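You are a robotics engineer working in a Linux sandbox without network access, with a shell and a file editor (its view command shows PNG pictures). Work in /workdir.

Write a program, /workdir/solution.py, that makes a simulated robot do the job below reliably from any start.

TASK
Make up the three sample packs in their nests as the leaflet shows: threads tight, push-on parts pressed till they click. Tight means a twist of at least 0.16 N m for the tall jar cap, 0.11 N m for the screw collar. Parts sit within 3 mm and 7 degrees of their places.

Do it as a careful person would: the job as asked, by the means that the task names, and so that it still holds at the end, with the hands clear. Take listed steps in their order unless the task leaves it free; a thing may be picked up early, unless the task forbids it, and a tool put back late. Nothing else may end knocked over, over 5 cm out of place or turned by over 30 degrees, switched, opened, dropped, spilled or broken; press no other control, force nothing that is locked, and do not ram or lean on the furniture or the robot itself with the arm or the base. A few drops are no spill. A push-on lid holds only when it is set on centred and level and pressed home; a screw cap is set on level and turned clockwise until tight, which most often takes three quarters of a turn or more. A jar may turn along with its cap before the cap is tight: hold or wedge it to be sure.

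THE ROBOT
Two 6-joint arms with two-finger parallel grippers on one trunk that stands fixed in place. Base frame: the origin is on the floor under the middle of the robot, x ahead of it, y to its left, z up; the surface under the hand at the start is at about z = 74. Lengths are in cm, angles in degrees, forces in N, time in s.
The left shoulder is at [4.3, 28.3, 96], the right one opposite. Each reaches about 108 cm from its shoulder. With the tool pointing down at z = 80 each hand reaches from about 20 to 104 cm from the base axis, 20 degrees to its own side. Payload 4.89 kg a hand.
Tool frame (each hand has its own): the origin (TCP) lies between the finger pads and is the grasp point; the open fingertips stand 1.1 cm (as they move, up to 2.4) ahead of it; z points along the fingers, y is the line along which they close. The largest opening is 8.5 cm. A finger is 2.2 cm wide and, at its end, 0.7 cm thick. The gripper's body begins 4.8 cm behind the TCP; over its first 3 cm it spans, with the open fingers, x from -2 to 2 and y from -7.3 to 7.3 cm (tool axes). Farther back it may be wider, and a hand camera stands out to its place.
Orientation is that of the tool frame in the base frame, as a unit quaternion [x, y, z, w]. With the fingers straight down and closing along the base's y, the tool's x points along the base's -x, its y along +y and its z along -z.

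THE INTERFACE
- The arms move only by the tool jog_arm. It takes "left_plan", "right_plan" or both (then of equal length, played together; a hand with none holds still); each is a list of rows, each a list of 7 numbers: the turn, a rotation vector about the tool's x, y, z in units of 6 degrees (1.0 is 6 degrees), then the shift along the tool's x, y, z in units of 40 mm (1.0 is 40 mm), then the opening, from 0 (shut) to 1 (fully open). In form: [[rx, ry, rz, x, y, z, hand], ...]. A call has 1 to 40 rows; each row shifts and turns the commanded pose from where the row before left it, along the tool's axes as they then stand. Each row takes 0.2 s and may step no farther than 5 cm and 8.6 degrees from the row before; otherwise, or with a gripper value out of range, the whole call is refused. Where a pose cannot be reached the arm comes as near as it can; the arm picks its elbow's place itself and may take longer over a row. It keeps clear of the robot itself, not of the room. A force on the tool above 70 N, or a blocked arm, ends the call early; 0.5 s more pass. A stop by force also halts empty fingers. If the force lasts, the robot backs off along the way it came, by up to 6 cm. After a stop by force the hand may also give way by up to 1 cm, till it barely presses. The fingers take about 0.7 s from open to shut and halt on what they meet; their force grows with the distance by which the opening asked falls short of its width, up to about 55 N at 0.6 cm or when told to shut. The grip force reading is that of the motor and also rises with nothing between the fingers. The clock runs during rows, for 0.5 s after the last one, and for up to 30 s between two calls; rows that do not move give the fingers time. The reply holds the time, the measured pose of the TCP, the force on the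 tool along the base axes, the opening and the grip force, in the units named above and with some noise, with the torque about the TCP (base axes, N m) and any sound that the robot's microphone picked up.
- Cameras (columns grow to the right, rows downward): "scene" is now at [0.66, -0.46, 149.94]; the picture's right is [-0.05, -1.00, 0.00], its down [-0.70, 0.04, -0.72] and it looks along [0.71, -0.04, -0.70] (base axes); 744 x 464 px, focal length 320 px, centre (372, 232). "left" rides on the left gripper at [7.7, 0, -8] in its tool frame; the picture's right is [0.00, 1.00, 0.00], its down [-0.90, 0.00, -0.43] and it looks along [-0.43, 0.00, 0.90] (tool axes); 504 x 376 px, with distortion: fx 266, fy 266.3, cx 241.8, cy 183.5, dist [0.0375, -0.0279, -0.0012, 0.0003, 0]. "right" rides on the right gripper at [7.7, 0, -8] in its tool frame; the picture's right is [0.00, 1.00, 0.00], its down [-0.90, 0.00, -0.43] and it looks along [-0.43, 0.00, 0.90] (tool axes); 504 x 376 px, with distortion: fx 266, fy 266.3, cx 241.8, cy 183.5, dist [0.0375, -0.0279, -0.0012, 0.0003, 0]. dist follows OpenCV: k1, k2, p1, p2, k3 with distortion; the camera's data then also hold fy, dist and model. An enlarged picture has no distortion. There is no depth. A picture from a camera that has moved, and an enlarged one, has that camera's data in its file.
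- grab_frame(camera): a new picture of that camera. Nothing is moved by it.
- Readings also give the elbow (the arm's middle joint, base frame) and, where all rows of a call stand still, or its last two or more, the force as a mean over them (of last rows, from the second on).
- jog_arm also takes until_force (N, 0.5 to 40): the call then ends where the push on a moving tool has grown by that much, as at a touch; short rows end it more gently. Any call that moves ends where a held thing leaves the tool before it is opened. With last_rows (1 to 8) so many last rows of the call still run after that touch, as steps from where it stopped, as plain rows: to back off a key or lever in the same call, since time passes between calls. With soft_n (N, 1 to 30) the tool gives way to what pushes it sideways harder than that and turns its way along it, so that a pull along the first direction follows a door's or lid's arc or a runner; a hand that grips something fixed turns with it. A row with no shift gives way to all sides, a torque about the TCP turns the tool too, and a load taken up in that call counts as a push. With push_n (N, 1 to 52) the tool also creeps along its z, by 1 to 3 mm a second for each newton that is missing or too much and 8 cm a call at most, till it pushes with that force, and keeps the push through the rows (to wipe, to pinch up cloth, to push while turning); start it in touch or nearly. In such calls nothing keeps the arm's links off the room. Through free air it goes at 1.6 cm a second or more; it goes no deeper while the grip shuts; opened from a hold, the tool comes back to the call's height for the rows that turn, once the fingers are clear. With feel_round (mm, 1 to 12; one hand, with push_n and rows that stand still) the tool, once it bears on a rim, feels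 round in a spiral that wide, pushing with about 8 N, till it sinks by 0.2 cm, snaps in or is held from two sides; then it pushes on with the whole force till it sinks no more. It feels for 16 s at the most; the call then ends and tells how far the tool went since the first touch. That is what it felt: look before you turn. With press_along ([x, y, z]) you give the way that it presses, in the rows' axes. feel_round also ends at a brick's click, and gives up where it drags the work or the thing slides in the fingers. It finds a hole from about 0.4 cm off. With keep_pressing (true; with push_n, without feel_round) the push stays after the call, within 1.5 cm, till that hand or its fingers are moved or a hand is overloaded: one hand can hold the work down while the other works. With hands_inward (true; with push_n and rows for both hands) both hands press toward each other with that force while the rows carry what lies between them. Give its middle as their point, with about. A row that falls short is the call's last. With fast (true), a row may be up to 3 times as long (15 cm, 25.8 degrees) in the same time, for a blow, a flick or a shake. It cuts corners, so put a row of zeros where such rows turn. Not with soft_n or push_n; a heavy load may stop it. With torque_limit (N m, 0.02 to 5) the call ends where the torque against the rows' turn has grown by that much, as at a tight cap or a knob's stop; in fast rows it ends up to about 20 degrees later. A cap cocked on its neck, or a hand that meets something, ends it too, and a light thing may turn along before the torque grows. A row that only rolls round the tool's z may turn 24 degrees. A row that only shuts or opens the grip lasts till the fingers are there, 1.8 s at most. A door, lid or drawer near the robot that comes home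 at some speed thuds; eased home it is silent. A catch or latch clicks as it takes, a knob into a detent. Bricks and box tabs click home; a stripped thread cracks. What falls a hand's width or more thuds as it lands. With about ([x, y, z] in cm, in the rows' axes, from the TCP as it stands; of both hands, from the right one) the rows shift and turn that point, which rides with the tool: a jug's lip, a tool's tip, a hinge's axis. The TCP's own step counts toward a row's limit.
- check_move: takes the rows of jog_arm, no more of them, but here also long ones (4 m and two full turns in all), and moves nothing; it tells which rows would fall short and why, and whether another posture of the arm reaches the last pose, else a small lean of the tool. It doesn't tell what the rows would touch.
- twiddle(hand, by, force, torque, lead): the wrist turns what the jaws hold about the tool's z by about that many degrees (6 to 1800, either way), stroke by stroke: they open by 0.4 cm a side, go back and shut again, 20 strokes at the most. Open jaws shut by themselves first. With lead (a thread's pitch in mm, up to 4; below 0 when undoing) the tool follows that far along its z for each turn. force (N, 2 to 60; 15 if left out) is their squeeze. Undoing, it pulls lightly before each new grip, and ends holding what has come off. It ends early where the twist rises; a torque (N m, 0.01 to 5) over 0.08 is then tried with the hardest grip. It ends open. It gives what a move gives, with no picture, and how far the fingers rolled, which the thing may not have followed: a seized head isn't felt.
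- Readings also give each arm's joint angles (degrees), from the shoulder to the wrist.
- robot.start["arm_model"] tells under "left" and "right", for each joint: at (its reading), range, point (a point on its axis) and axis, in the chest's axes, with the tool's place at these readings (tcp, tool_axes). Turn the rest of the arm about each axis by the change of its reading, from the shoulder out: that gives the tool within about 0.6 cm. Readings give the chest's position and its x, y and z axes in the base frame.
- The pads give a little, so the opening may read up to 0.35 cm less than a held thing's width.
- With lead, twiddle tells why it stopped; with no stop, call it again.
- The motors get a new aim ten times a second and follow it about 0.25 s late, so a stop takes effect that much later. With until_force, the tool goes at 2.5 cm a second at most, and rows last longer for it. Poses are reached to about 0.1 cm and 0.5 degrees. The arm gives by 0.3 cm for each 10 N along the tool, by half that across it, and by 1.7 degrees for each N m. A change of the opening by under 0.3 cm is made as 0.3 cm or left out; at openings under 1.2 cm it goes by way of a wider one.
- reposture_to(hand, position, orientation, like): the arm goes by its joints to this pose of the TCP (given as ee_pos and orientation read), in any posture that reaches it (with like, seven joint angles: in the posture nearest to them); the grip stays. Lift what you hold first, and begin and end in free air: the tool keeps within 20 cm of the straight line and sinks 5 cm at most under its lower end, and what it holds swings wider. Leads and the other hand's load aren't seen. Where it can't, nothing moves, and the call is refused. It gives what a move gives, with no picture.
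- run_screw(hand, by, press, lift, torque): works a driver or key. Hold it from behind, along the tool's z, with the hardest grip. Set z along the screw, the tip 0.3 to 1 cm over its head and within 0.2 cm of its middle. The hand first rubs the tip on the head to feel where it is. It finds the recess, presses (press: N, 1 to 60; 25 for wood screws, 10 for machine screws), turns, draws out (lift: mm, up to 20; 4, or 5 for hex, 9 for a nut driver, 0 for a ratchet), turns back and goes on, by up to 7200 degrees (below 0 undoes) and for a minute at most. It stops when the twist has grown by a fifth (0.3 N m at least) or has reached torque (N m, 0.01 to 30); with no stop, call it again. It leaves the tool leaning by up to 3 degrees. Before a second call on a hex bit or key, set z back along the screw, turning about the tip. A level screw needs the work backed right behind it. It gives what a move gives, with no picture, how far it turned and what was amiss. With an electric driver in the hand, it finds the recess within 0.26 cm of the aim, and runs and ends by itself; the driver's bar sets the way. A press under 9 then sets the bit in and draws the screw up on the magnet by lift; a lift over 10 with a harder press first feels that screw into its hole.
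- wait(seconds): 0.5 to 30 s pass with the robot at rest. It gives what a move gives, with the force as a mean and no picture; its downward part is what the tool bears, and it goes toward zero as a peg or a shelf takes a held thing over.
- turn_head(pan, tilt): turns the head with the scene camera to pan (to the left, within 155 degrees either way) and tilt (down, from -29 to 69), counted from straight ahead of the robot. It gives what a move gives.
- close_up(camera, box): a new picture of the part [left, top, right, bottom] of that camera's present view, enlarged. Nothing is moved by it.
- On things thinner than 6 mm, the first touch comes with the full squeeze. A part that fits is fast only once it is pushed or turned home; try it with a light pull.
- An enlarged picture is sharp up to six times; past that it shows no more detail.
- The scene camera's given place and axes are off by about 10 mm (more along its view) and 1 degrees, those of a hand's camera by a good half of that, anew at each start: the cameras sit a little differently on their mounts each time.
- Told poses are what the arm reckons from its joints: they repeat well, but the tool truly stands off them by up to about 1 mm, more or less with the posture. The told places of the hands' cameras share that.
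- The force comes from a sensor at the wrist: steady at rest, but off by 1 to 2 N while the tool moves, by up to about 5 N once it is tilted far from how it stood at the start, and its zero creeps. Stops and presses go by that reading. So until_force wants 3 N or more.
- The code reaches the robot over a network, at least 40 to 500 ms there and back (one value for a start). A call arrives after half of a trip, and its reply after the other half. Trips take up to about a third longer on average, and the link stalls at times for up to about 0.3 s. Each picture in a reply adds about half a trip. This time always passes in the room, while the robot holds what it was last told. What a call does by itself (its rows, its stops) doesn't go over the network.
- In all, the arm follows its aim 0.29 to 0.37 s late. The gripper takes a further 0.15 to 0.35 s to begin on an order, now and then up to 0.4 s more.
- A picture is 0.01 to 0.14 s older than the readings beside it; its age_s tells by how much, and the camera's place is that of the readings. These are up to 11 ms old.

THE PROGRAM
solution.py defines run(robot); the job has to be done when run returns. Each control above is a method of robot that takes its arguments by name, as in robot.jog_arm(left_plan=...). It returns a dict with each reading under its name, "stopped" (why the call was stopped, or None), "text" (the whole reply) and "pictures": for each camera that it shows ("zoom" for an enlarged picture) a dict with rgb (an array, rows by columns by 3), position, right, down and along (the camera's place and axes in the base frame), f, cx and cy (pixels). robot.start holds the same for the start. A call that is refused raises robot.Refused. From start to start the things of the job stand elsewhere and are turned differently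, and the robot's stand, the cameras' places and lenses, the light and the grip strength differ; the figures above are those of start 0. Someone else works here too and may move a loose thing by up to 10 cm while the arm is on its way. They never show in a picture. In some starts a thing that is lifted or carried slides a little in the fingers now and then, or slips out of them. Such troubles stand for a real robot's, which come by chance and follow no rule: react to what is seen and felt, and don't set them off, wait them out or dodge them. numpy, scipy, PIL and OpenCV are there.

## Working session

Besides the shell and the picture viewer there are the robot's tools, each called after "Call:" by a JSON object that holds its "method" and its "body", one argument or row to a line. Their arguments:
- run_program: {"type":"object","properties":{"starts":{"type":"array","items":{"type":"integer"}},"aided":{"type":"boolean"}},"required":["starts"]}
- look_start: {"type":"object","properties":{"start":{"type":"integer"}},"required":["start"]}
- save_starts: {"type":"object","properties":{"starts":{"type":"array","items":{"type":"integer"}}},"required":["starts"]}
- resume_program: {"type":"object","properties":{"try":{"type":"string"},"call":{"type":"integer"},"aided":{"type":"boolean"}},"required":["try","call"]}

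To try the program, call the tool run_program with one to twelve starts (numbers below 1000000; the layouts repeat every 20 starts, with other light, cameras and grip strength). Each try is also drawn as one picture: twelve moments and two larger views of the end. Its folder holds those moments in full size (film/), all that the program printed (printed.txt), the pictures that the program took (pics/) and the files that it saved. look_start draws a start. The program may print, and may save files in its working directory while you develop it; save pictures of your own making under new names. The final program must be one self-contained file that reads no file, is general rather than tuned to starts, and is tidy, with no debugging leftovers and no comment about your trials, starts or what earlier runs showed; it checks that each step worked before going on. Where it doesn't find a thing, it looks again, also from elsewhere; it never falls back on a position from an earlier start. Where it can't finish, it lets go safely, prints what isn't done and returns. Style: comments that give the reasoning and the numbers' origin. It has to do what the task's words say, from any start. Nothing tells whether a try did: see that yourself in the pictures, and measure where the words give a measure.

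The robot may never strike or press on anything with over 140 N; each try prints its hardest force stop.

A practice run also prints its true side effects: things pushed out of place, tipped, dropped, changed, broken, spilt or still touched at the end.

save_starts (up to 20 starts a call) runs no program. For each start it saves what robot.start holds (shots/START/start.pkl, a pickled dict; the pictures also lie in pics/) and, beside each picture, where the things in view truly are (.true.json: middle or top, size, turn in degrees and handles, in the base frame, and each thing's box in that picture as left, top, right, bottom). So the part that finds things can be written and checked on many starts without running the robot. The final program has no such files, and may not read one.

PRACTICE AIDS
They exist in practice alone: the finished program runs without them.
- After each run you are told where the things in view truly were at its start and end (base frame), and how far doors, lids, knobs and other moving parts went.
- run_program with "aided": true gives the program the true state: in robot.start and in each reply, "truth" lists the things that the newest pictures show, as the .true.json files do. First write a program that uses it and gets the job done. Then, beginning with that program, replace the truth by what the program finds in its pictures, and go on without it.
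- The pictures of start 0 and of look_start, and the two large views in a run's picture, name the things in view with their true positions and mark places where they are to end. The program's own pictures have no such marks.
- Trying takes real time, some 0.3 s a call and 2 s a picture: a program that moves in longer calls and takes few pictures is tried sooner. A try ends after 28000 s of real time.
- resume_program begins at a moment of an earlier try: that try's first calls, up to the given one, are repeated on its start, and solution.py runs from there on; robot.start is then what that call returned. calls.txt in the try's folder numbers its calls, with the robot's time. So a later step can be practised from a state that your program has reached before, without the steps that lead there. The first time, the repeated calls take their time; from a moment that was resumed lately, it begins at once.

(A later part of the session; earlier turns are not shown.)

Call:
{"method": "run_program", "body": {
  "starts": [10,11,12,14,16,17,18,19],
  "aided": true
}}

```text
start 10: the program ran to its end; ended at 707 s after 382 calls; force stops 0; side effects: none; picture: runs/021_start10/film.png
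truly, at the start (base frame, cm): square jar middle [73.7, -11.4, 76.3], turned -16.0 degrees; refill pod middle [48.0, -18.7, 76.2], turned 168.0 degrees; sealing disc middle [50.0, 1.3, 75.0], turned 146.0 degrees; square bottle middle [58.1, -55.8, 78.0], turned -42.0 degrees; dip tube pump middle [75.3, -35.1, 79.2], turned -93.0 degrees; airless barrel middle [75.3, -52.0, 77.9], turned -37.0 degrees; follower piston middle [54.4, -26.4, 74.8], turned 84.0 degrees; tall jar cap middle [64.7, 32.8, 75.5], turned -129.0 degrees; screw collar middle [62.5, -31.5, 74.9], turned 7.0 degrees; spout head middle [55.4, -17.0, 75.0], turned 96.0 degrees; airless pump middle [40.7, -40.7, 75.8], turned 16.0 degrees; airless actuator middle [73.4, -4.1, 74.8], turned 26.0 degrees; blue overcap middle [77.3, 24.6, 75.5], turned 133.0 degrees; dip tube stand middle [75.3, -35.1, 77.6], turned -93.0 degrees; leaflet middle [91.4, -7.9, 87.3], turned -93.0 degrees
truly, at the end (base frame, cm): square jar middle [63.5, -0.4, 77.7], turned -92.0 degrees; refill pod middle [63.5, -0.4, 78.2], turned -177.0 degrees; sealing disc middle [63.5, -0.4, 80.8], turned 144.0 degrees; square bottle middle [63.5, -9.0, 79.4], turned -92.0 degrees; airless barrel middle [63.5, -17.6, 79.3], turned -90.0 degrees; follower piston middle [63.5, -17.7, 76.6], turned 88.0 degrees; tall jar cap middle [63.5, -0.4, 80.7], turned 31.0 degrees; screw collar middle [63.5, -9.0, 83.0], turned 28.0 degrees; spout head middle [62.7, -9.0, 86.0], turned -90.0 degrees; airless pump middle [63.5, -17.6, 84.1], turned 46.0 degrees; airless actuator middle [63.5, -17.6, 85.9], turned 26.0 degrees; blue overcap middle [63.5, -17.6, 85.8], turned 103.0 degrees
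382: all three packs are made up

start 11: the program ran to its end; ended at 739 s after 389 calls; force stops 0; side effects: none; picture: runs/021_start11/film.png
truly, at the start (base frame, cm): square jar middle [57.7, 22.3, 76.3], turned -172.0 degrees; refill pod middle [80.9, -6.5, 76.2], turned -80.0 degrees; sealing disc middle [79.3, 12.5, 75.0], turned 60.0 degrees; square bottle middle [52.3, 4.0, 78.0], turned -148.0 degrees; dip tube pump middle [71.6, -19.7, 79.2], turned -78.0 degrees; airless barrel middle [81.7, -31.7, 77.9], turned 151.0 degrees; follower piston middle [59.6, -22.7, 74.8], turned -115.0 degrees; tall jar cap middle [70.0, 55.9, 75.5], turned 25.0 degrees; screw collar middle [73.7, -40.8, 74.9], turned -128.0 degrees; spout head middle [57.0, -38.8, 75.0], turned -159.0 degrees; airless pump middle [56.5, -11.5, 75.8], turned 99.0 degrees; airless actuator middle [70.3, 36.9, 74.8], turned 61.0 degrees; blue overcap middle [68.0, 30.1, 75.5], turned 28.0 degrees; dip tube stand middle [71.6, -19.7, 77.6], turned -78.0 degrees; leaflet middle [97.5, -2.8, 87.3], turned -86.0 degrees
truly, at the end (base frame, cm): square jar middle [68.5, 14.6, 77.7], turned -92.0 degrees; refill pod middle [68.5, 14.6, 78.2], turned -69.0 degrees; sealing disc middle [68.5, 14.6, 80.8], turned 56.0 degrees; square bottle middle [68.5, 6.0, 79.4], turned -91.0 degrees; airless barrel middle [68.5, -2.6, 79.3], turned -88.0 degrees; tall jar cap middle [68.5, 14.6, 80.7], turned -177.0 degrees; screw collar middle [68.5, 6.0, 83.0], turned -90.0 degrees; spout head middle [67.6, 6.0, 86.0], turned -89.0 degrees; airless pump middle [68.5, -2.6, 84.1], turned 114.0 degrees; airless actuator middle [68.5, -2.6, 85.9], turned 31.0 degrees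; blue overcap middle [68.5, -2.6, 85.8], turned -2.0 degrees
164: trying again: the sealing disc is not where it was
389: all three packs are made up

start 12: the program ran to its end; ended at 703 s after 395 calls; force stops 0; side effects: none; picture: runs/021_start12/film.png
truly, at the start (base frame, cm): square jar middle [48.3, 21.8, 76.3], turned 14.0 degrees; refill pod middle [70.9, 19.3, 76.2], turned -34.0 degrees; sealing disc middle [74.0, 7.0, 75.0], turned 177.0 degrees; square bottle middle [57.8, -39.2, 78.0], turned -100.0 degrees; dip tube pump middle [75.6, -28.0, 79.2], turned -119.0 degrees; airless barrel middle [51.6, -27.5, 77.9], turned 84.0 degrees; follower piston middle [45.0, -30.2, 74.8], turned -137.0 degrees; tall jar cap middle [77.7, 30.3, 75.5], turned 36.0 degrees; screw collar middle [68.0, -23.4, 74.9], turned -42.0 degrees; spout head middle [43.1, -9.1, 75.0], turned -156.0 degrees; airless pump middle [54.9, -13.4, 75.8], turned 37.0 degrees; airless actuator middle [51.7, 13.5, 74.8], turned 123.0 degrees; blue overcap middle [60.2, 43.6, 75.5], turned -21.0 degrees; dip tube stand middle [75.6, -28.0, 77.6], turned -119.0 degrees; leaflet middle [88.5, -0.6, 87.3], turned -93.0 degrees; approved bin middle [93.2, -53.0, 77.7], turned -92.0 degrees
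truly, at the end (base frame, cm): square jar middle [63.5, 9.6, 77.7], turned -92.0 degrees; refill pod middle [63.5, 9.6, 78.2], turned -50.0 degrees; sealing disc middle [63.5, 9.6, 80.8], turned 168.0 degrees; square bottle middle [63.5, 1.0, 79.4], turned -92.0 degrees; airless barrel middle [63.5, -7.6, 79.3], turned -91.0 degrees; tall jar cap middle [63.5, 9.6, 80.7], turned -168.0 degrees; screw collar middle [63.5, 1.0, 83.0], turned -6.0 degrees; spout head middle [62.6, 1.0, 86.0], turned -89.0 degrees; airless pump middle [63.5, -7.6, 84.1], turned 37.0 degrees; airless actuator middle [63.5, -7.6, 85.9], turned 107.0 degrees; blue overcap middle [63.5, -7.6, 85.8], turned -65.0 degrees
103: trying again: the refill pod is not where it was
395: all three packs are made up

start 14: the program ran to its end; ended at 617 s after 311 calls; force stops 0; side effects: none; picture: runs/021_start14/film.png
truly, at the start (base frame, cm): square jar middle [47.1, -2.4, 76.3], turned -100.0 degrees; refill pod middle [69.6, 25.6, 76.2], turned -18.0 degrees; sealing disc middle [49.4, 18.6, 75.0], turned 39.0 degrees; square bottle middle [71.8, -11.4, 78.0], turned 82.0 degrees; dip tube pump middle [76.4, -39.9, 79.2], turned -55.0 degrees; airless barrel middle [53.3, -20.8, 77.9], turned 59.0 degrees; follower piston middle [49.8, -11.6, 74.8], turned -99.0 degrees; tall jar cap middle [61.9, 21.1, 75.5], turned 179.0 degrees; screw collar middle [88.7, -44.3, 74.9], turned -88.0 degrees; spout head middle [64.5, -27.9, 75.0], turned 155.0 degrees; airless pump middle [59.0, -31.8, 75.8], turned -2.0 degrees; airless actuator middle [52.9, 5.2, 74.8], turned 67.0 degrees; blue overcap middle [87.3, 27.0, 75.5], turned 23.0 degrees; dip tube stand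 middle [76.4, -39.9, 77.6], turned -55.0 degrees
truly, at the end (base frame, cm): square jar middle [63.5, -0.4, 77.7], turned -92.0 degrees; refill pod middle [63.5, -0.4, 78.2], turned -48.0 degrees; sealing disc middle [63.5, -0.4, 80.8], turned 23.0 degrees; square bottle middle [63.5, -9.0, 79.4], turned -91.0 degrees; dip tube pump middle [63.5, -8.9, 81.4], turned -25.0 degrees; airless barrel middle [63.5, -17.6, 79.3], turned -91.0 degrees; follower piston middle [63.6, -17.7, 76.6], turned -102.0 degrees; tall jar cap middle [63.5, -0.4, 80.7], turned -8.0 degrees; screw collar middle [88.7, -44.3, 74.9], turned -88.0 degrees; spout head middle [64.5, -27.9, 75.0], turned 155.0 degrees; airless pump middle [63.5, -17.6, 84.1], turned 12.0 degrees; airless actuator middle [63.5, -17.6, 85.9], turned 51.0 degrees; blue overcap middle [63.5, -17.6, 85.8], turned -8.0 degrees
180: trying again: no clear way for the right arm
182: trying again: no clear way for the right arm
184: trying again: no clear way for the right arm
186: trying again: no clear way for the right arm
311: not done: screw collar, spout head

start 16: the program ran to its end; ended at 717 s after 390 calls; force stops 0; side effects: none; picture: runs/021_start16/film.png
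truly, at the start (base frame, cm): square jar middle [63.1, -3.9, 76.3], turned 18.0 degrees; refill pod middle [90.9, 19.8, 76.2], turned 122.0 degrees; sealing disc middle [55.5, 17.3, 75.0], turned -51.0 degrees; square bottle middle [66.5, -42.9, 78.0], turned 96.0 degrees; dip tube pump middle [79.9, -23.6, 79.2], turned -106.0 degrees; airless barrel middle [84.0, -8.6, 77.9], turned 163.0 degrees; follower piston middle [80.0, -30.6, 74.8], turned -59.0 degrees; tall jar cap middle [64.8, 29.9, 75.5], turned -176.0 degrees; screw collar middle [63.5, -27.0, 74.9], turned 174.0 degrees; spout head middle [60.0, -11.4, 75.0], turned -162.0 degrees; airless pump middle [62.8, -17.1, 75.8], turned 164.0 degrees; airless actuator middle [97.0, 35.8, 74.8], turned 97.0 degrees; blue overcap middle [76.9, 21.4, 75.5], turned -27.0 degrees; dip tube stand middle [79.9, -23.6, 77.6], turned -106.0 degrees
truly, at the end (base frame, cm): square jar middle [73.5, 9.6, 77.7], turned -92.0 degrees; refill pod middle [73.5, 9.6, 78.2], turned 120.0 degrees; sealing disc middle [73.5, 9.6, 80.8], turned -67.0 degrees; square bottle middle [73.5, 1.0, 79.4], turned -92.0 degrees; dip tube pump middle [73.5, 1.0, 81.4], turned -91.0 degrees; airless barrel middle [73.5, -7.6, 79.3], turned -88.0 degrees; follower piston middle [73.5, -7.6, 76.6], turned -43.0 degrees; tall jar cap middle [73.5, 9.6, 80.7], turned -1.0 degrees; screw collar middle [73.5, 1.0, 83.0], turned -167.0 degrees; spout head middle [72.6, 1.0, 86.0], turned -89.0 degrees; airless pump middle [73.5, -7.6, 84.1], turned 180.0 degrees; airless actuator middle [73.5, -7.6, 85.9], turned 72.0 degrees; blue overcap middle [73.5, -7.6, 85.8], turned -57.0 degrees
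390: all three packs are made up

start 17: the program ran to its end; ended at 705 s after 402 calls; force stops 0; side effects: none; picture: runs/021_start17/film.png
truly, at the start (base frame, cm): square jar middle [56.1, 35.8, 76.3], turned 42.0 degrees; refill pod middle [78.1, -5.1, 76.2], turned -91.0 degrees; sealing disc middle [77.6, 24.8, 75.0], turned -73.0 degrees; square bottle middle [47.9, -10.7, 78.0], turned -67.0 degrees; dip tube pump middle [65.4, -33.4, 79.2], turned -121.0 degrees; airless barrel middle [55.5, -50.9, 77.9], turned 31.0 degrees; follower piston middle [57.6, -32.6, 74.8], turned 122.0 degrees; tall jar cap middle [67.2, 22.2, 75.5], turned 157.0 degrees; screw collar middle [60.6, -14.9, 74.9], turned 179.0 degrees; spout head middle [77.8, -14.0, 75.0], turned -86.0 degrees; airless pump middle [87.2, -35.6, 75.8], turned 44.0 degrees; airless actuator middle [43.7, 14.3, 74.8], turned -80.0 degrees; blue overcap middle [84.1, 32.3, 75.5], turned 157.0 degrees; dip tube stand middle [65.4, -33.4, 77.6], turned -121.0 degrees
truly, at the end (base frame, cm): square jar middle [68.5, 9.6, 77.7], turned -91.0 degrees; refill pod middle [68.5, 9.6, 78.2], turned -76.0 degrees; sealing disc middle [68.6, 9.6, 80.7], turned -90.0 degrees; square bottle middle [68.5, 1.0, 79.4], turned -91.0 degrees; airless barrel middle [68.5, -7.6, 79.3], turned -90.0 degrees; tall jar cap middle [68.5, 9.6, 80.7], turned -30.0 degrees; screw collar middle [68.5, 1.0, 83.0], turned -163.0 degrees; spout head middle [67.7, 1.0, 86.0], turned -90.0 degrees; airless pump middle [68.5, -7.6, 84.1], turned 76.0 degrees; airless actuator middle [68.5, -7.6, 85.9], turned -94.0 degrees; blue overcap middle [68.5, -7.6, 85.8], turned 126.0 degrees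; dip tube stand middle [65.4, -33.4, 77.6], turned -121.0 degrees
133: trying again: the follower piston is not where it was
252: trying again: the airless pump has slipped
402: all three packs are made up

start 18: the program ran to its end; ended at 897 s after 395 calls; force stops 0; side effects: none; picture: runs/021_start18/film.png
truly, at the start (base frame, cm): square jar middle [59.2, 31.4, 76.3], turned 128.0 degrees; refill pod middle [83.9, 3.3, 76.2], turned 152.0 degrees; sealing disc middle [80.2, 27.6, 75.0], turned 136.0 degrees; square bottle middle [48.4, -18.1, 78.0], turned 124.0 degrees; dip tube pump middle [75.1, -25.9, 79.2], turned -116.0 degrees; airless barrel middle [84.5, -7.6, 77.9], turned 63.0 degrees; follower piston middle [61.1, -24.8, 74.8], turned 66.0 degrees; tall jar cap middle [56.9, 14.5, 75.5], turned 12.0 degrees; screw collar middle [86.5, -46.1, 74.9], turned -143.0 degrees; spout head middle [62.2, -33.4, 75.0], turned 165.0 degrees; airless pump middle [93.2, -30.0, 75.8], turned 162.0 degrees; airless actuator middle [87.1, 14.6, 74.8], turned 163.0 degrees; blue overcap middle [87.9, 25.1, 75.5], turned -79.0 degrees; dip tube stand middle [75.1, -25.9, 77.6], turned -116.0 degrees; leaflet middle [101.0, -2.7, 87.3], turned -88.0 degrees
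truly, at the end (base frame, cm): square jar middle [73.5, 4.6, 77.7], turned -91.0 degrees; refill pod middle [73.5, 4.6, 78.2], turned 143.0 degrees; sealing disc middle [73.5, 4.6, 80.8], turned 119.0 degrees; square bottle middle [73.5, -4.0, 79.4], turned -92.0 degrees; airless barrel middle [73.5, -12.6, 79.3], turned -89.0 degrees; follower piston middle [73.5, -12.6, 76.6], turned 70.0 degrees; tall jar cap middle [73.5, 4.6, 80.7], turned -174.0 degrees; screw collar middle [73.5, -4.0, 83.0], turned -109.0 degrees; spout head middle [72.7, -4.1, 86.0], turned -87.0 degrees; airless pump middle [73.5, -12.6, 84.1], turned 178.0 degrees; airless actuator middle [73.5, -12.6, 85.9], turned 134.0 degrees; blue overcap middle [73.5, -12.6, 85.8], turned -108.0 degrees
395: all three packs are made up

start 19: the program ran to its end; ended at 770 s after 394 calls; force stops 0; side effects: none; picture: runs/021_start19/film.png
truly, at the start (base frame, cm): square jar middle [80.8, 7.1, 76.3], turned -132.0 degrees; refill pod middle [55.1, 43.3, 76.2], turned -115.0 degrees; sealing disc middle [81.7, 50.0, 75.0], turned -75.0 degrees; square bottle middle [72.2, -47.1, 78.0], turned 99.0 degrees; dip tube pump middle [73.4, -20.9, 79.2], turned -53.0 degrees; airless barrel middle [88.7, -34.7, 77.9], turned 150.0 degrees; follower piston middle [77.0, -28.5, 74.8], turned -117.0 degrees; tall jar cap middle [90.4, 31.1, 75.5], turned -160.0 degrees; screw collar middle [82.2, -20.4, 74.9], turned -67.0 degrees; spout head middle [61.8, -24.2, 75.0], turned 94.0 degrees; airless pump middle [58.0, -43.6, 75.8], turned -126.0 degrees; airless actuator middle [77.0, 41.7, 74.8], turned 53.0 degrees; blue overcap middle [70.7, 26.8, 75.5], turned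 53.0 degrees; dip tube stand middle [73.4, -20.9, 77.6], turned -53.0 degrees
truly, at the end (base frame, cm): square jar middle [68.5, 9.6, 77.7], turned -92.0 degrees; refill pod middle [68.5, 9.6, 78.2], turned -147.0 degrees; sealing disc middle [68.6, 9.6, 80.7], turned -108.0 degrees; square bottle middle [68.5, 1.0, 79.4], turned -91.0 degrees; dip tube pump middle [68.5, 1.0, 81.4], turned -44.0 degrees; airless barrel middle [68.5, -7.6, 79.3], turned -88.0 degrees; follower piston middle [68.5, -7.6, 76.6], turned -108.0 degrees; tall jar cap middle [68.5, 9.6, 80.7], turned -2.0 degrees; screw collar middle [68.5, 1.0, 83.0], turned -44.0 degrees; spout head middle [67.6, 1.0, 86.0], turned -88.0 degrees; airless pump middle [68.5, -7.6, 84.1], turned -95.0 degrees; airless actuator middle [68.5, -7.6, 85.9], turned 24.0 degrees; blue overcap middle [68.5, -7.6, 85.8], turned 24.0 degrees
394: all three packs are made up
```

```bash
cd /workdir && grep -n -A30 "=========== screw collar" runs/021_start14/trace.txt | cut -c1-260; grep -n "calibrate" runs/021_start14/trace.txt | cut -c1-250; cat dev/load.py; grep -n -B2 -A40 "=========== screw collar" runs/021_start18/trace.txt | cut -c1-220
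```

```text
172:[ 177  369.7] fit =========== screw collar
173-[ 180  379.7]     measure -> share 0.88 moved [-0.05 -0.   -0.02] [-0. -0. -0.]
174-[ 180  379.7]   look_round -> True screw collar at [ 88.65 -44.41  74.93] yaw -0 tilt 0 ERR [-0.05 -0.11  0.03] yaw -2 truetilt 0
175-[ 180  379.7]   plan -> right final=True pick yaw -120 slant 0 put yaw -90 slant 0 tilt 0 open 4.7 goal [63.53 -9.   82.06]
176-trying again: no clear way for the right arm
177-[ 182  383.3]     measure -> share 0.88 moved [-0.04 -0.01 -0.02] [-0.  0. -0.]
178-[ 182  383.3]   look_round -> True screw collar at [ 88.65 -44.42  74.93] yaw -0 tilt 0 ERR [-0.05 -0.12  0.03] yaw -2 truetilt 0
179-[ 182  383.3]   plan -> right final=True pick yaw -120 slant 0 put yaw -90 slant 0 tilt 0 open 4.7 goal [63.53 -9.   82.06]
180-trying again: no clear way for the right arm
181-[ 184  387.0]     measure -> share 0.88 moved [-0.04 -0.01 -0.03] [-0. -0. -0.]
182-[ 184  387.0]   look_round -> True screw collar at [ 88.68 -44.44  74.92] yaw -0 tilt 0 ERR [-0.02 -0.14  0.02] yaw -2 truetilt 0
183-[ 184  387.0]   plan -> right final=True pick yaw -0 slant 0 put yaw 30 slant 0 tilt 0 open 4.7 goal [63.53 -9.   82.06]
184-trying again: no clear way for the right arm
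185-[ 186  390.8]     measure -> share 0.84 moved [-0.05 -0.01 -0.03] [-0. -0. -0.]
186-[ 186  390.8]   look_round -> True screw collar at [ 88.63 -44.4   74.92] yaw -0 tilt 0 ERR [-0.07 -0.1   0.02] yaw -2 truetilt 0
187-[ 186  390.8]   plan -> right final=True pick yaw -120 slant 0 put yaw -90 slant 0 tilt 0 open 4.7 goal [63.53 -9.   82.06]
188-trying again: no clear way for the right arm
189-[ 186  390.8] fit -> screw collar fitted=False
190-[ 186  390.8] fit =========== airless pump
191-[ 188  396.2]     measure -> share 0.85 moved [ 0.   -0.02 -0.  ] [ 0. -0. -0.]
192-[ 188  396.2]   look_round -> True airless pump at [ 59.04 -31.88  75.85] yaw -0 tilt 0 ERR [ 0.04 -0.08  0.05] yaw -88 truetilt 0
193-[ 188  396.2]   plan -> right final=True pick yaw -0 slant 0 put yaw 15 slant 0 tilt 0 open 5.0 goal [ 63.49 -17.6   82.2 ]
194-[ 190  400.7]     measure -> share 0.89 moved [ 0.03 -0.    0.03] [ 0.  0. -0.]
195-[ 192  404.8]     jog 7 {'until_force': 8} z 77.62 F [0.3, 0.3, 0.2] Tz -0.02 gap 5.06  
196-[ 196  410.4]   take -> airless pump at [ 59.07 -31.88  75.87] yaw -0 tilt 0 ERR [ 0.07 -0.08 -0.03] yaw -88 truetilt 0 gap 3.39 hold [ 0.06 -0.01  3.51  0.23 -0.23 -0.23]
197-[ 198  413.5]       measure -> share 0.83 moved [0.02 0.01 0.  ] [ 0.01 -0.03  0.  ]
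198-[ 198  413.5]       measure -> share 0.94 moved [0.02 0.02 0.03] [ 0.31 -1.22  0.  ]
199-[ 198  413.5]     check_hold -> True airless pump at [ 63.5  -17.53  86.31] yaw 14 tilt 0 ERR [ 0.1  -0.03  0.01] yaw -88 truetilt 0 hold [ 0.05 -0.01  3.5 ]
200-[ 198  413.5]     measure -> share 0.73 moved [ 0.15 -0.04  0.03] [-0.  0. -0.]
201-[ 198  413.5]   line_up -> [ 0.15 -0.04  0.  ]
202-[ 203  421.4]     jog 7 {'until_force': 5} z 85.89 F [0.1, -0.2, 1.2] Tz -0.02 gap 3.39 stopped in row 7 (right hand): the force on the tool changed by as muc 
13:[  22   40.3]   calibrate -> right mount [ 0.09 -0.01  0.56 -0.23 -0.13 -0.42] fixture [63.57 -9.08 74.    0.    0.    0.06]
26:[  35   74.2]   calibrate -> left mount [-1.15 -0.07  1.97  0.39 -0.07 -0.31] fixture [63.53 -9.   74.    0.    0.   -0.21]
import glob,pickle,time,sys
SRC=''.join(open(f).read() for f in sorted(glob.glob('/workdir/src/[a-z]_*.py')))
open('/tmp/sol.py','w').write(SRC)
exec(compile(SRC,'/tmp/sol.py','exec'))
np.set_printoptions(precision=3,suppress=True,linewidth=170)
PAL=np.uint8([(0,70,0),(255,255,255),(220,200,140),(255,120,160),(255,200,0),(130,60,0),(0,220,200),(140,190,255),(40,90,255),(0,0,160),(0,0,0)])
def draw(v,P=None,im=None,col=(255,0,0)):
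    if im is None:
        im=np.uint8(v.rgb).copy(); im[v.blind>0]=im[v.blind>0]//2+np.uint8([0,0,90])
    if P is not None:
        for u in v.project(P):
            if abs(u).max()<5000: cv2.circle(im,tuple(np.int32(np.round(u*16))),10,col,-1,cv2.LINE_AA,4)
    return im
def sheet(ims,cols,path='/tmp/a.png',sc=1,flip=True):
    H=max(i.shape[0] for i in ims); W=max(i.shape[1] for i in ims); rows=(len(ims)+cols-1)//cols
    M=np.zeros((rows*H,cols*W,3),np.uint8)
    for k,i in enumerate(ims): M[k//cols*H:k//cols*H+i.shape[0],k%cols*W:k%cols*W+i.shape[1]]=i[::-1,::-1] if flip else i
    cv2.imwrite(path,cv2.resize(M,None,fx=sc,fy=sc,interpolation=cv2.INTER_AREA)[...,::-1])
def recs(pat):
    return [r for f in sorted(glob.glob(f'/workdir/runs/{pat}/views.pkl')) for r in pickle.load(open(f,'rb'))]
def view_of(r):
    p=dict(r['pic']); p['rgb']=cv2.imread("/workdir/"+r['file'])[...,::-1].copy()
    v=View(p,r['tool']@r['mount']); v.raw=p['rgb']
    v.blind|=v.outline([apply(r['tool'],q) for q in hand_pieces(r['gap'])],0.2)
    return v
def bench_of(r):
    b=Bench()
    for t in [b.fixture,b.leaflet,b.stand,*b.parts]:
        t.frame=r['frames'][t.name]
        if t.name in r['fitted']: t.fitted=True
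    return b
def part_of(b,name): return next(p for p in b.parts if p.name==name)
def true_frame(r,part):
    t=r['truth'][part.name]
    R=spin(z=t['yaw']+90)
    return shift(*t['centre'])@R@shift(0.85*(part.shape is SPOUT),0,-part.shape.height/2)
def crop(v,im,P,m=15,size=420):
    u=v.project(P); lo=np.maximum(u.min(0)-m,0).astype(int); hi=(u.max(0)+m).astype(int)
    c=im[lo[1]:hi[1],lo[0]:hi[0]]; s=size/max(c.shape[:2]); return cv2.resize(c,None,fx=s,fy=s,interpolation=cv2.INTER_CUBIC)
_mats={}
def view_of(r):
    p=dict(r['pic']); p['rgb']=cv2.imread("/workdir/"+r['file'])[...,::-1].copy()
    key=r['run'],r['side']
    if key not in _mats:
        q=[x for x in pickle.load(open('/workdir/'+r['run']+'/views.pkl','rb')) if x['side']==r['side']][0]
        pq=dict(q['pic']); pq['rgb']=cv2.imread("/workdir/"+q['file'])[...,::-1].copy()
        _mats[key]=View(pq,np.eye(4)).mat
    v=View(p,r['tool']@r['mount'],_mats[key]); v.raw=p['rgb']
    v.blind|=v.outline([apply(r['tool'],q) for q in hand_pieces(r['gap'])],0.2)
    return v
176-[ 183  446.8]   look_at_seat -> True sealing disc at [73.48  4.67 80.74] yaw -15 tilt 0 ERR [-0.02  0.07  0.04] yaw 134 truetilt 0 off seat [ 0.04 -0.01  0.43  0.  ]
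177-[ 183  446.8] fit -> sealing disc fitted=True
178:[ 183  446.8] fit =========== screw collar
179-[ 186  457.7]     measure -> share 0.82 moved [-0.16  0.   -0.02] [-0. -0. -0.]
180-[ 186  457.7]   look_round -> True screw collar at [ 86.52 -46.05  74.93] yaw -0 tilt 0 ERR [0.02 0.05 0.03] yaw 53 truetilt 0
181-[ 186  457.7]   plan -> right final=True pick yaw -0 slant 0 put yaw 30 slant 0 tilt 0 open 4.7 goal [73.5  -3.97 82.06]
182-[ 188  463.0]     measure -> share 0.83 moved [ 0.06 -0.01 -0.11] [-0.  0. -0.]
183-[ 190  467.4]     jog 4 {'until_force': 8} z 76.76 F [-0.3, 0.4, 0.9] Tz 0.01 gap 4.74  
184-[ 191  469.3]   take -> screw collar at [ 86.58 -46.05  74.81] yaw -0 tilt 0 ERR [ 0.08  0.05 -0.09] yaw 53 truetilt 0 gap 3.07 hold [ 0.03  0.01  2.9  -0.23  0.11 -0.23]
185-[ 193  474.2]       measure -> share 0.71 moved [0.01 0.   0.01] [ 0.06 -0.11  0.  ]
186-[ 193  474.2]       measure -> share 0.72 moved [0.01 0.01 0.  ] [ 0.18 -0.3   0.  ]
187-[ 193  474.2]     check_hold -> True screw collar at [73.3  -3.99 88.28] yaw 30 tilt 0 ERR [ 0.    0.11 -0.02] yaw 53 truetilt 0 hold [0.03 0.01 2.89]
188-[ 193  474.2]     measure -> share 0.75 moved [-0.1  -0.07  0.  ] [-0. -0. -0.]
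189-[ 193  474.2]   line_up -> [-0.1  -0.07  0.  ]
190-[ 198  485.8]     jog 17 {'until_force': 5} z 85.37 F [0.3, 1.3, 2.9] Tz -0.01 gap 3.03  
191-[ 198  485.8]   insert -> True left [0.04 0.08 0.42]
192-[ 251  574.9]   screw -> True
193-[ 256  585.2]     measure -> share 0.86 moved [ 0.04 -0.   -0.06] [ 0.04 -0.66 -0.  ]
194-[ 256  585.2]   look_at_seat -> True screw collar at [73.53 -3.98 82.95] yaw 69 tilt 1 ERR [ 0.03  0.02 -0.05] yaw 88 truetilt 0 off seat [ 0.03 -0.06  0.67  0.  ]
195-[ 256  585.2] fit -> screw collar fitted=True
196-[ 256  585.2] fit =========== airless pump
197-[ 258  590.3]     measure -> share 0.81 moved [-0.02 -0.01 -0.  ] [ 0. -0. -0.]
198-[ 258  590.3]   look_round -> True airless pump at [ 93.09 -30.05  75.85] yaw -0 tilt 0 ERR [-0.11 -0.05  0.05] yaw 108 truetilt 0
199-[ 258  590.3]   plan -> right final=True pick yaw 30 slant 0 put yaw 45 slant 0 tilt 0 open 5.0 goal [ 73.53 -12.57  82.2 ]
200-[ 260  596.0]     measure -> share 0.78 moved [ 0.08  0.04 -0.01] [ 0.  0. -0.]
201-[ 262  600.9]     jog 7 {'until_force': 8} z 77.55 F [-0.8, 1.3, 1.2] Tz -0.01 gap 5.03  
202-[ 265  605.8]   take -> airless pump at [ 93.17 -30.    75.84] yaw -0 tilt 0 ERR [-0.03  0.1  -0.06] yaw 108 truetilt 0 gap 3.37 hold [ 0.05  0.    3.54 -0.    0.12 30.16]
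203-[ 267  609.9]       measure -> share 0.83 moved [ 0.02  0.03 -0.03] [ 0.07 -0.07 -0.  ]
204-[ 267  609.9]       measure -> share 0.77 moved [ 0.03  0.03 -0.02] [ 0.35 -0.34 -0.  ]
205-[ 267  609.9]     check_hold -> True airless pump at [ 73.55 -12.56  86.35] yaw 15 tilt 0 ERR [ 0.05  0.04 -0.05] yaw 108 truetilt 0 hold [0.02 0.01 3.57]
206-[ 267  609.9]     measure -> share 0.63 moved [ 0.02 -0.04 -0.  ] [-0. -0.  0.]
207-[ 267  609.9]   line_up -> [ 0.02 -0.04  0.  ]
208-[ 269  614.9]     jog 7 {'until_force': 5} z 85.83 F [-1.4, 0.4, 5.4] Tz 0.0 gap 3.37  
209-[ 269  614.9]   insert -> True left [0.03 0.06 0.06]
210-[ 270  617.6]     jog 8 {'push_n': 20} z 85.79 F [-1.9, 0.0, 19.5] Tz 0.0 gap 3.37  
211-[ 271  620.3]     jog 8 {'push_n': 35} z 85.69 F [-5.1, 0.0, 33.9] Tz 0.0 gap 3.37  ['heard: snap']
212-[ 271  620.3]   press -> True
213-[ 276  630.9]     measure -> share 0.83 moved [ 0.02 -0.    0.01] [ 0.29 -0.36  0.  ]
214-[ 276  630.9]   look_at_seat -> True airless pump at [ 73.54 -12.58  84.06] yaw 15 tilt 0 ERR [ 0.04  0.02 -0.04] yaw 108 truetilt 0 off seat [0.01 0.01 0.46 0.  ]
215-[ 276  630.9] fit -> airless pump fitted=True
216-[ 276  630.9] fit =========== tall jar cap
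217-[ 279  641.5]     measure -> share 0.87 moved [-0.02  0.   -0.04] [-0. -0. -0.]
218-[ 279  641.5]   look_round -> True tall jar cap at [56.92 14.51 75.52] yaw -0 tilt 0 ERR [0.02 0.01 0.02] yaw -102 truetilt 0
```

View /workdir/runs/021_start14/film.png

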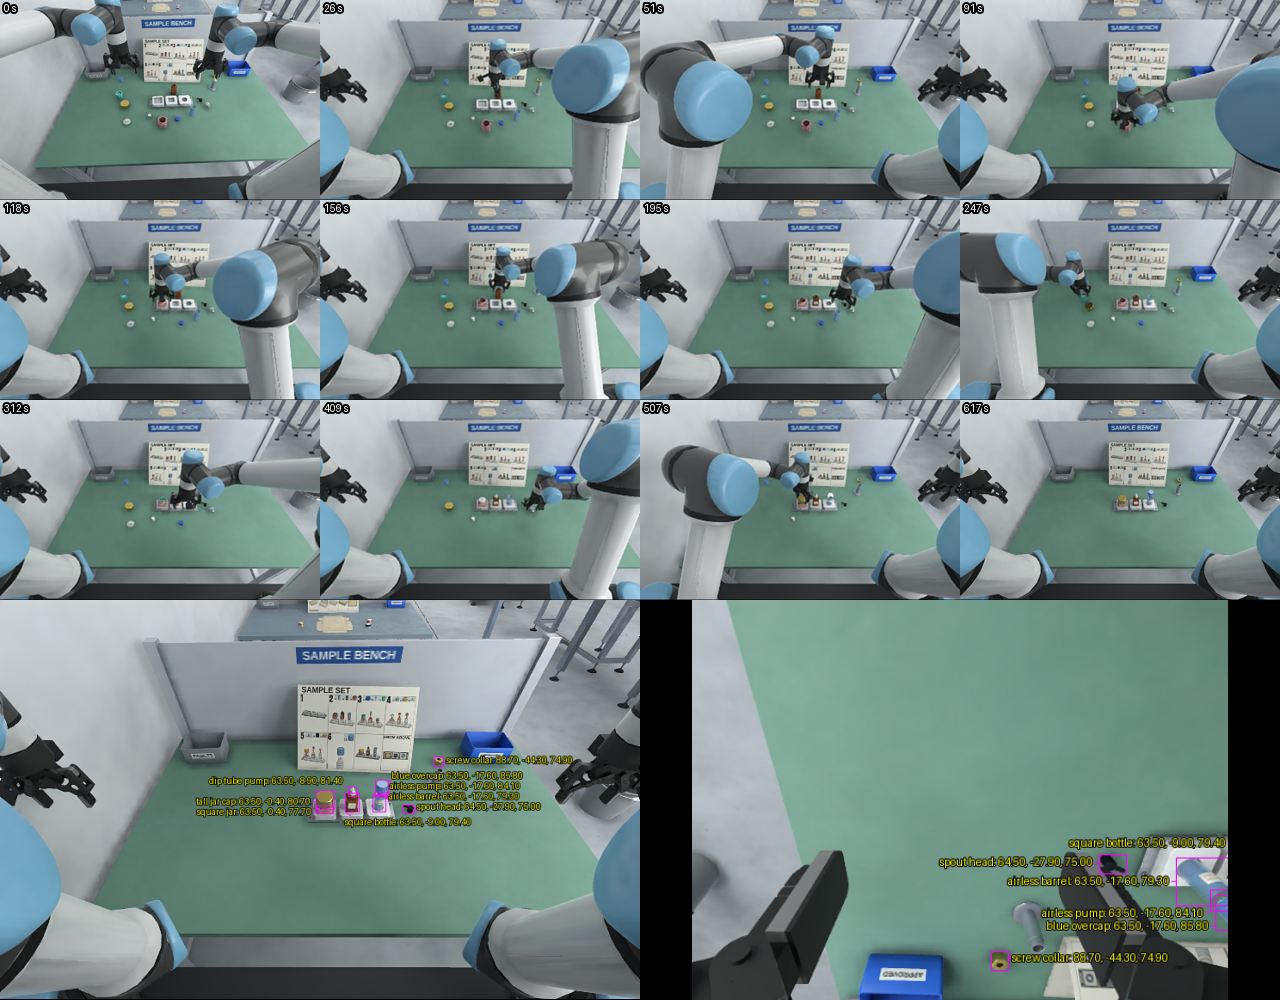

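```bash
cd /workdir && export OPENBLAS_NUM_THREADS=1; cat dev/plans.py | head -40; ls shots | head -3; ls shots/14 shots/14/pics; ls runs/021_start14 runs/021_start14/pics | head -30; cat dev/replay.py
```

```text
exec(open('/workdir/dev/load.py').read())
import json
class R0: pass
for n in map(int,sys.argv[1:]):
    rb=R0(); rb.start=pickle.load(open(f'/workdir/shots/{n}/start.pkl','rb')); job=Job(rb); b=job.bench
    T={}
    for m in (n%20,n%20+20):
        for f in glob.glob(f'/workdir/shots/{m}/pics/*.true.json'):
            for t in json.load(open(f))['things']: T[t['name']]=t
    pic=rb.start['pictures']['scene']
    try: b.read_layout(View(pic,camera_frame(pic)))
    except Trouble as e: print(n,e); continue
    v=View(pic,camera_frame(pic)); offs=[]
    for p in b.parts[:3]+[b.parts[9],b.parts[3],b.parts[5]]:
        c=v.candidates(p,p.rests())
        if c and p.name in T:
            o=min((np.array(T[p.name]['centre'][:2])-f[:2,3] for f,s in c),key=np.linalg.norm)
            if np.linalg.norm(o)<6: offs.append(o)
    off=np.median(offs,0); b.mat[:]=0; b.read_layout(View(pic,shift(*off)@camera_frame(pic)))
    b.ground[:int(100/b.CELL)]=0
    for p in [*b.parts,b.stand]:
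        if p.name in T: p.frame=true_frame({'truth':T},p) if p is not b.stand else shift(*T[p.name]['centre'][:2],74)
    out=[]
    for p in b.parts:
        if p.frame is None: out.append(p.name+':?'); continue
        for k in range(3):
            t=time.time()
            try: pl=job.plan(p); arm=pl.arm
            except Trouble as e: out.append(f'{p.name}:FAIL {p.frame[:3,3]}'); break
            if pl.final:
                if pl.opening<pl.width+1: out.append(p.name+':narrow')
                if arm is not job.arms_for(p.frame[:3,3])[0]: out.append(p.name+':other')
                if 0:
                    arm.load=p; low=pl.goal@pl.grip
                    print(p.name,b.crowding(arm,[low@spin(z=a) for a in range(0,360,15)],p.width+1,[p,*b.pack(p)])[0]); arm.load=None
                break
            out.append(f'{p.name}:via {p.frame[:2,3]}->{pl.goal[:2,3]} slant {180-tilt(p.frame@pl.grip):.0f} {time.time()-t:.1f}s'); p.frame=pl.goal
        if p is b.dip_pump: b.stand.shape=STAND
        p.frame,p.fitted=b.seat(p),True
    print(n,off,b.fixture.frame[:2,3],b.leaflet.frame is not None,out,flush=True)
0
1
10
shots/14:
pics
start.pkl

shots/14/pics:
000_left.json
000_left.png
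000_left.true.json
000_right.json
000_right.png
000_right.true.json
000_scene.json
000_scene.png
000_scene.true.json
runs/021_start14:
calls.txt
film
film.png
log.pkl
pics
printed.txt
recs.pkl
solution.py
trace.txt

runs/021_start14/pics:
000_left.json
000_left.png
000_right.json
000_right.png
000_scene.json
000_scene.png
005_scene.json
005_scene.png
006_zoom.json
006_zoom.png
007_zoom.json
007_zoom.png
008_zoom.json
008_zoom.png
009_zoom.json
009_zoom.png
010_zoom.json
010_zoom.png
"""replay(run_dir, src=None, hooks=fn, upto=N): feeds a run's replies to a program again."""
import pickle, cv2, glob, os, io, contextlib, numpy as np
class Stop(BaseException): pass
class Fake:
    class Refused(Exception): pass
    def __init__(s, d, upto=None):
        s.d, s.log, s.n, s.upto = d, pickle.load(open(d + '/log.pkl', 'rb')), 0, upto
        s.truth = {}
        files = sorted((f for f in glob.glob(d + '/pics/*.png') if not os.path.basename(f).startswith('000')), key=lambda f: int(os.path.basename(f).split('_')[0]))
        shots = [(n, k) for n, l in enumerate(s.log) if n and not isinstance(l[2], str) for k in l[2]['pictures']]
        if len(files) != len(shots): print('pictures', len(files), len(shots))
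        s.files = dict(zip(shots, files)); s.files.update({(0, k): f'{d}/pics/000_{k}.png' for k in ('left', 'right', 'scene')})
        s.start = s.fill(0)
    def fill(s, n):
        r = s.log[n][2]
        if isinstance(r, str): raise s.Refused(r)
        r = dict(r); r['pictures'] = {k: dict(p) for k, p in r['pictures'].items()}
        for k, p in r['pictures'].items():
            p['rgb'] = cv2.imread(s.files[n, k])[..., ::-1].copy()
        for t in r.get('truth') or []: s.truth[t['name']] = t
        return r
    def __getattr__(s, name):
        def call(**kw):
            s.n += 1
            if s.n >= len(s.log) or (s.upto and s.n > s.upto) or s.log[s.n][0] != name: raise Stop(s.n, name)
            return s.fill(s.n)
        return call
def source(d):
    s = open(d + '/solution.py').read()
    a = s.split('# ======================= development wrapper')[0]
    return a + ("\n# ---- dev:" + s.split("\n# ---- dev:", 1)[1] if "\n# ---- dev:" in s else "")
def replay(d, hooks=None, upto=None, src=None):
    g = {'__name__': 'sol'}
    import sys, types
    m = types.ModuleType('sol'); sys.modules['sol'] = m; g = m.__dict__
    exec(compile(src or source(d), d + '/solution.py', 'exec'), g)
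    robot = Fake(d, upto)
    job = g['Job'](robot)
    if hooks: hooks(g, robot, job)
    try: job.work()
    except (Stop, Exception) as e: print('replay stopped', repr(e))
    return g, robot, job
def tap(cls, name, fn):
    inner = getattr(cls, name)
    def outer(*a, **k):
        r = inner(*a, **k); fn(r, *a, **k); return r
    setattr(cls, name, outer)
def collect(d, out=None):
    """All hand views of a run with the state at that time: for offline perception work."""
    import copy, sys
    if os.path.exists(d + '/recs.pkl'):
        f = Fake(d); recs = [dict(r, run=d, file=f.files[r['n'], 'zoom']) for r in pickle.load(open(d + '/recs.pkl', 'rb'))]
        pickle.dump(recs, open(d + '/views.pkl', 'wb'))
        return recs
    recs = []
    def hooks(g, robot, job):
        def got(view, arm, *a, **k):
            f = sys._getframe(2); callers = []
            part = None
            while f and f.f_code.co_name != 'work':
                callers.append(f.f_code.co_name)
                if part is None and 'part' in f.f_locals and f.f_locals['part'] is not None: part = f.f_locals['part'].name
                f = f.f_back
            b = job.bench
            recs.append(dict(run=d, n=robot.n, file=robot.files[robot.n, 'zoom'], side=arm.side, tool=arm.frame, mount=arm.mount.copy(), gap=float(arm.read('finger_gap')), callers=callers, part=part,
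                  pic=robot.log[robot.n][2]['pictures']['zoom'], truth=copy.deepcopy(robot.truth), fresh=[t['name'] for t in robot.log[robot.n][2].get('truth') or []], hold=arm.hold if arm.load else None,
                  frames={t.name: (None if t.frame is None else t.frame.copy()) for t in [b.fixture, b.leaflet, b.stand, *b.parts]},
                  fitted=[p.name for p in b.parts if p.fitted]))
        tap(g['Arm'], 'look', got)
    with contextlib.redirect_stdout(io.StringIO()):
        replay(d, hooks)
    pickle.dump(recs, open(d + '/views.pkl', 'wb'))
    return recs
if __name__ == '__main__':
    import sys
    for d in sys.argv[1:]:
        if not os.path.exists(d + '/views.pkl'): print(d, len(collect(d)))
```

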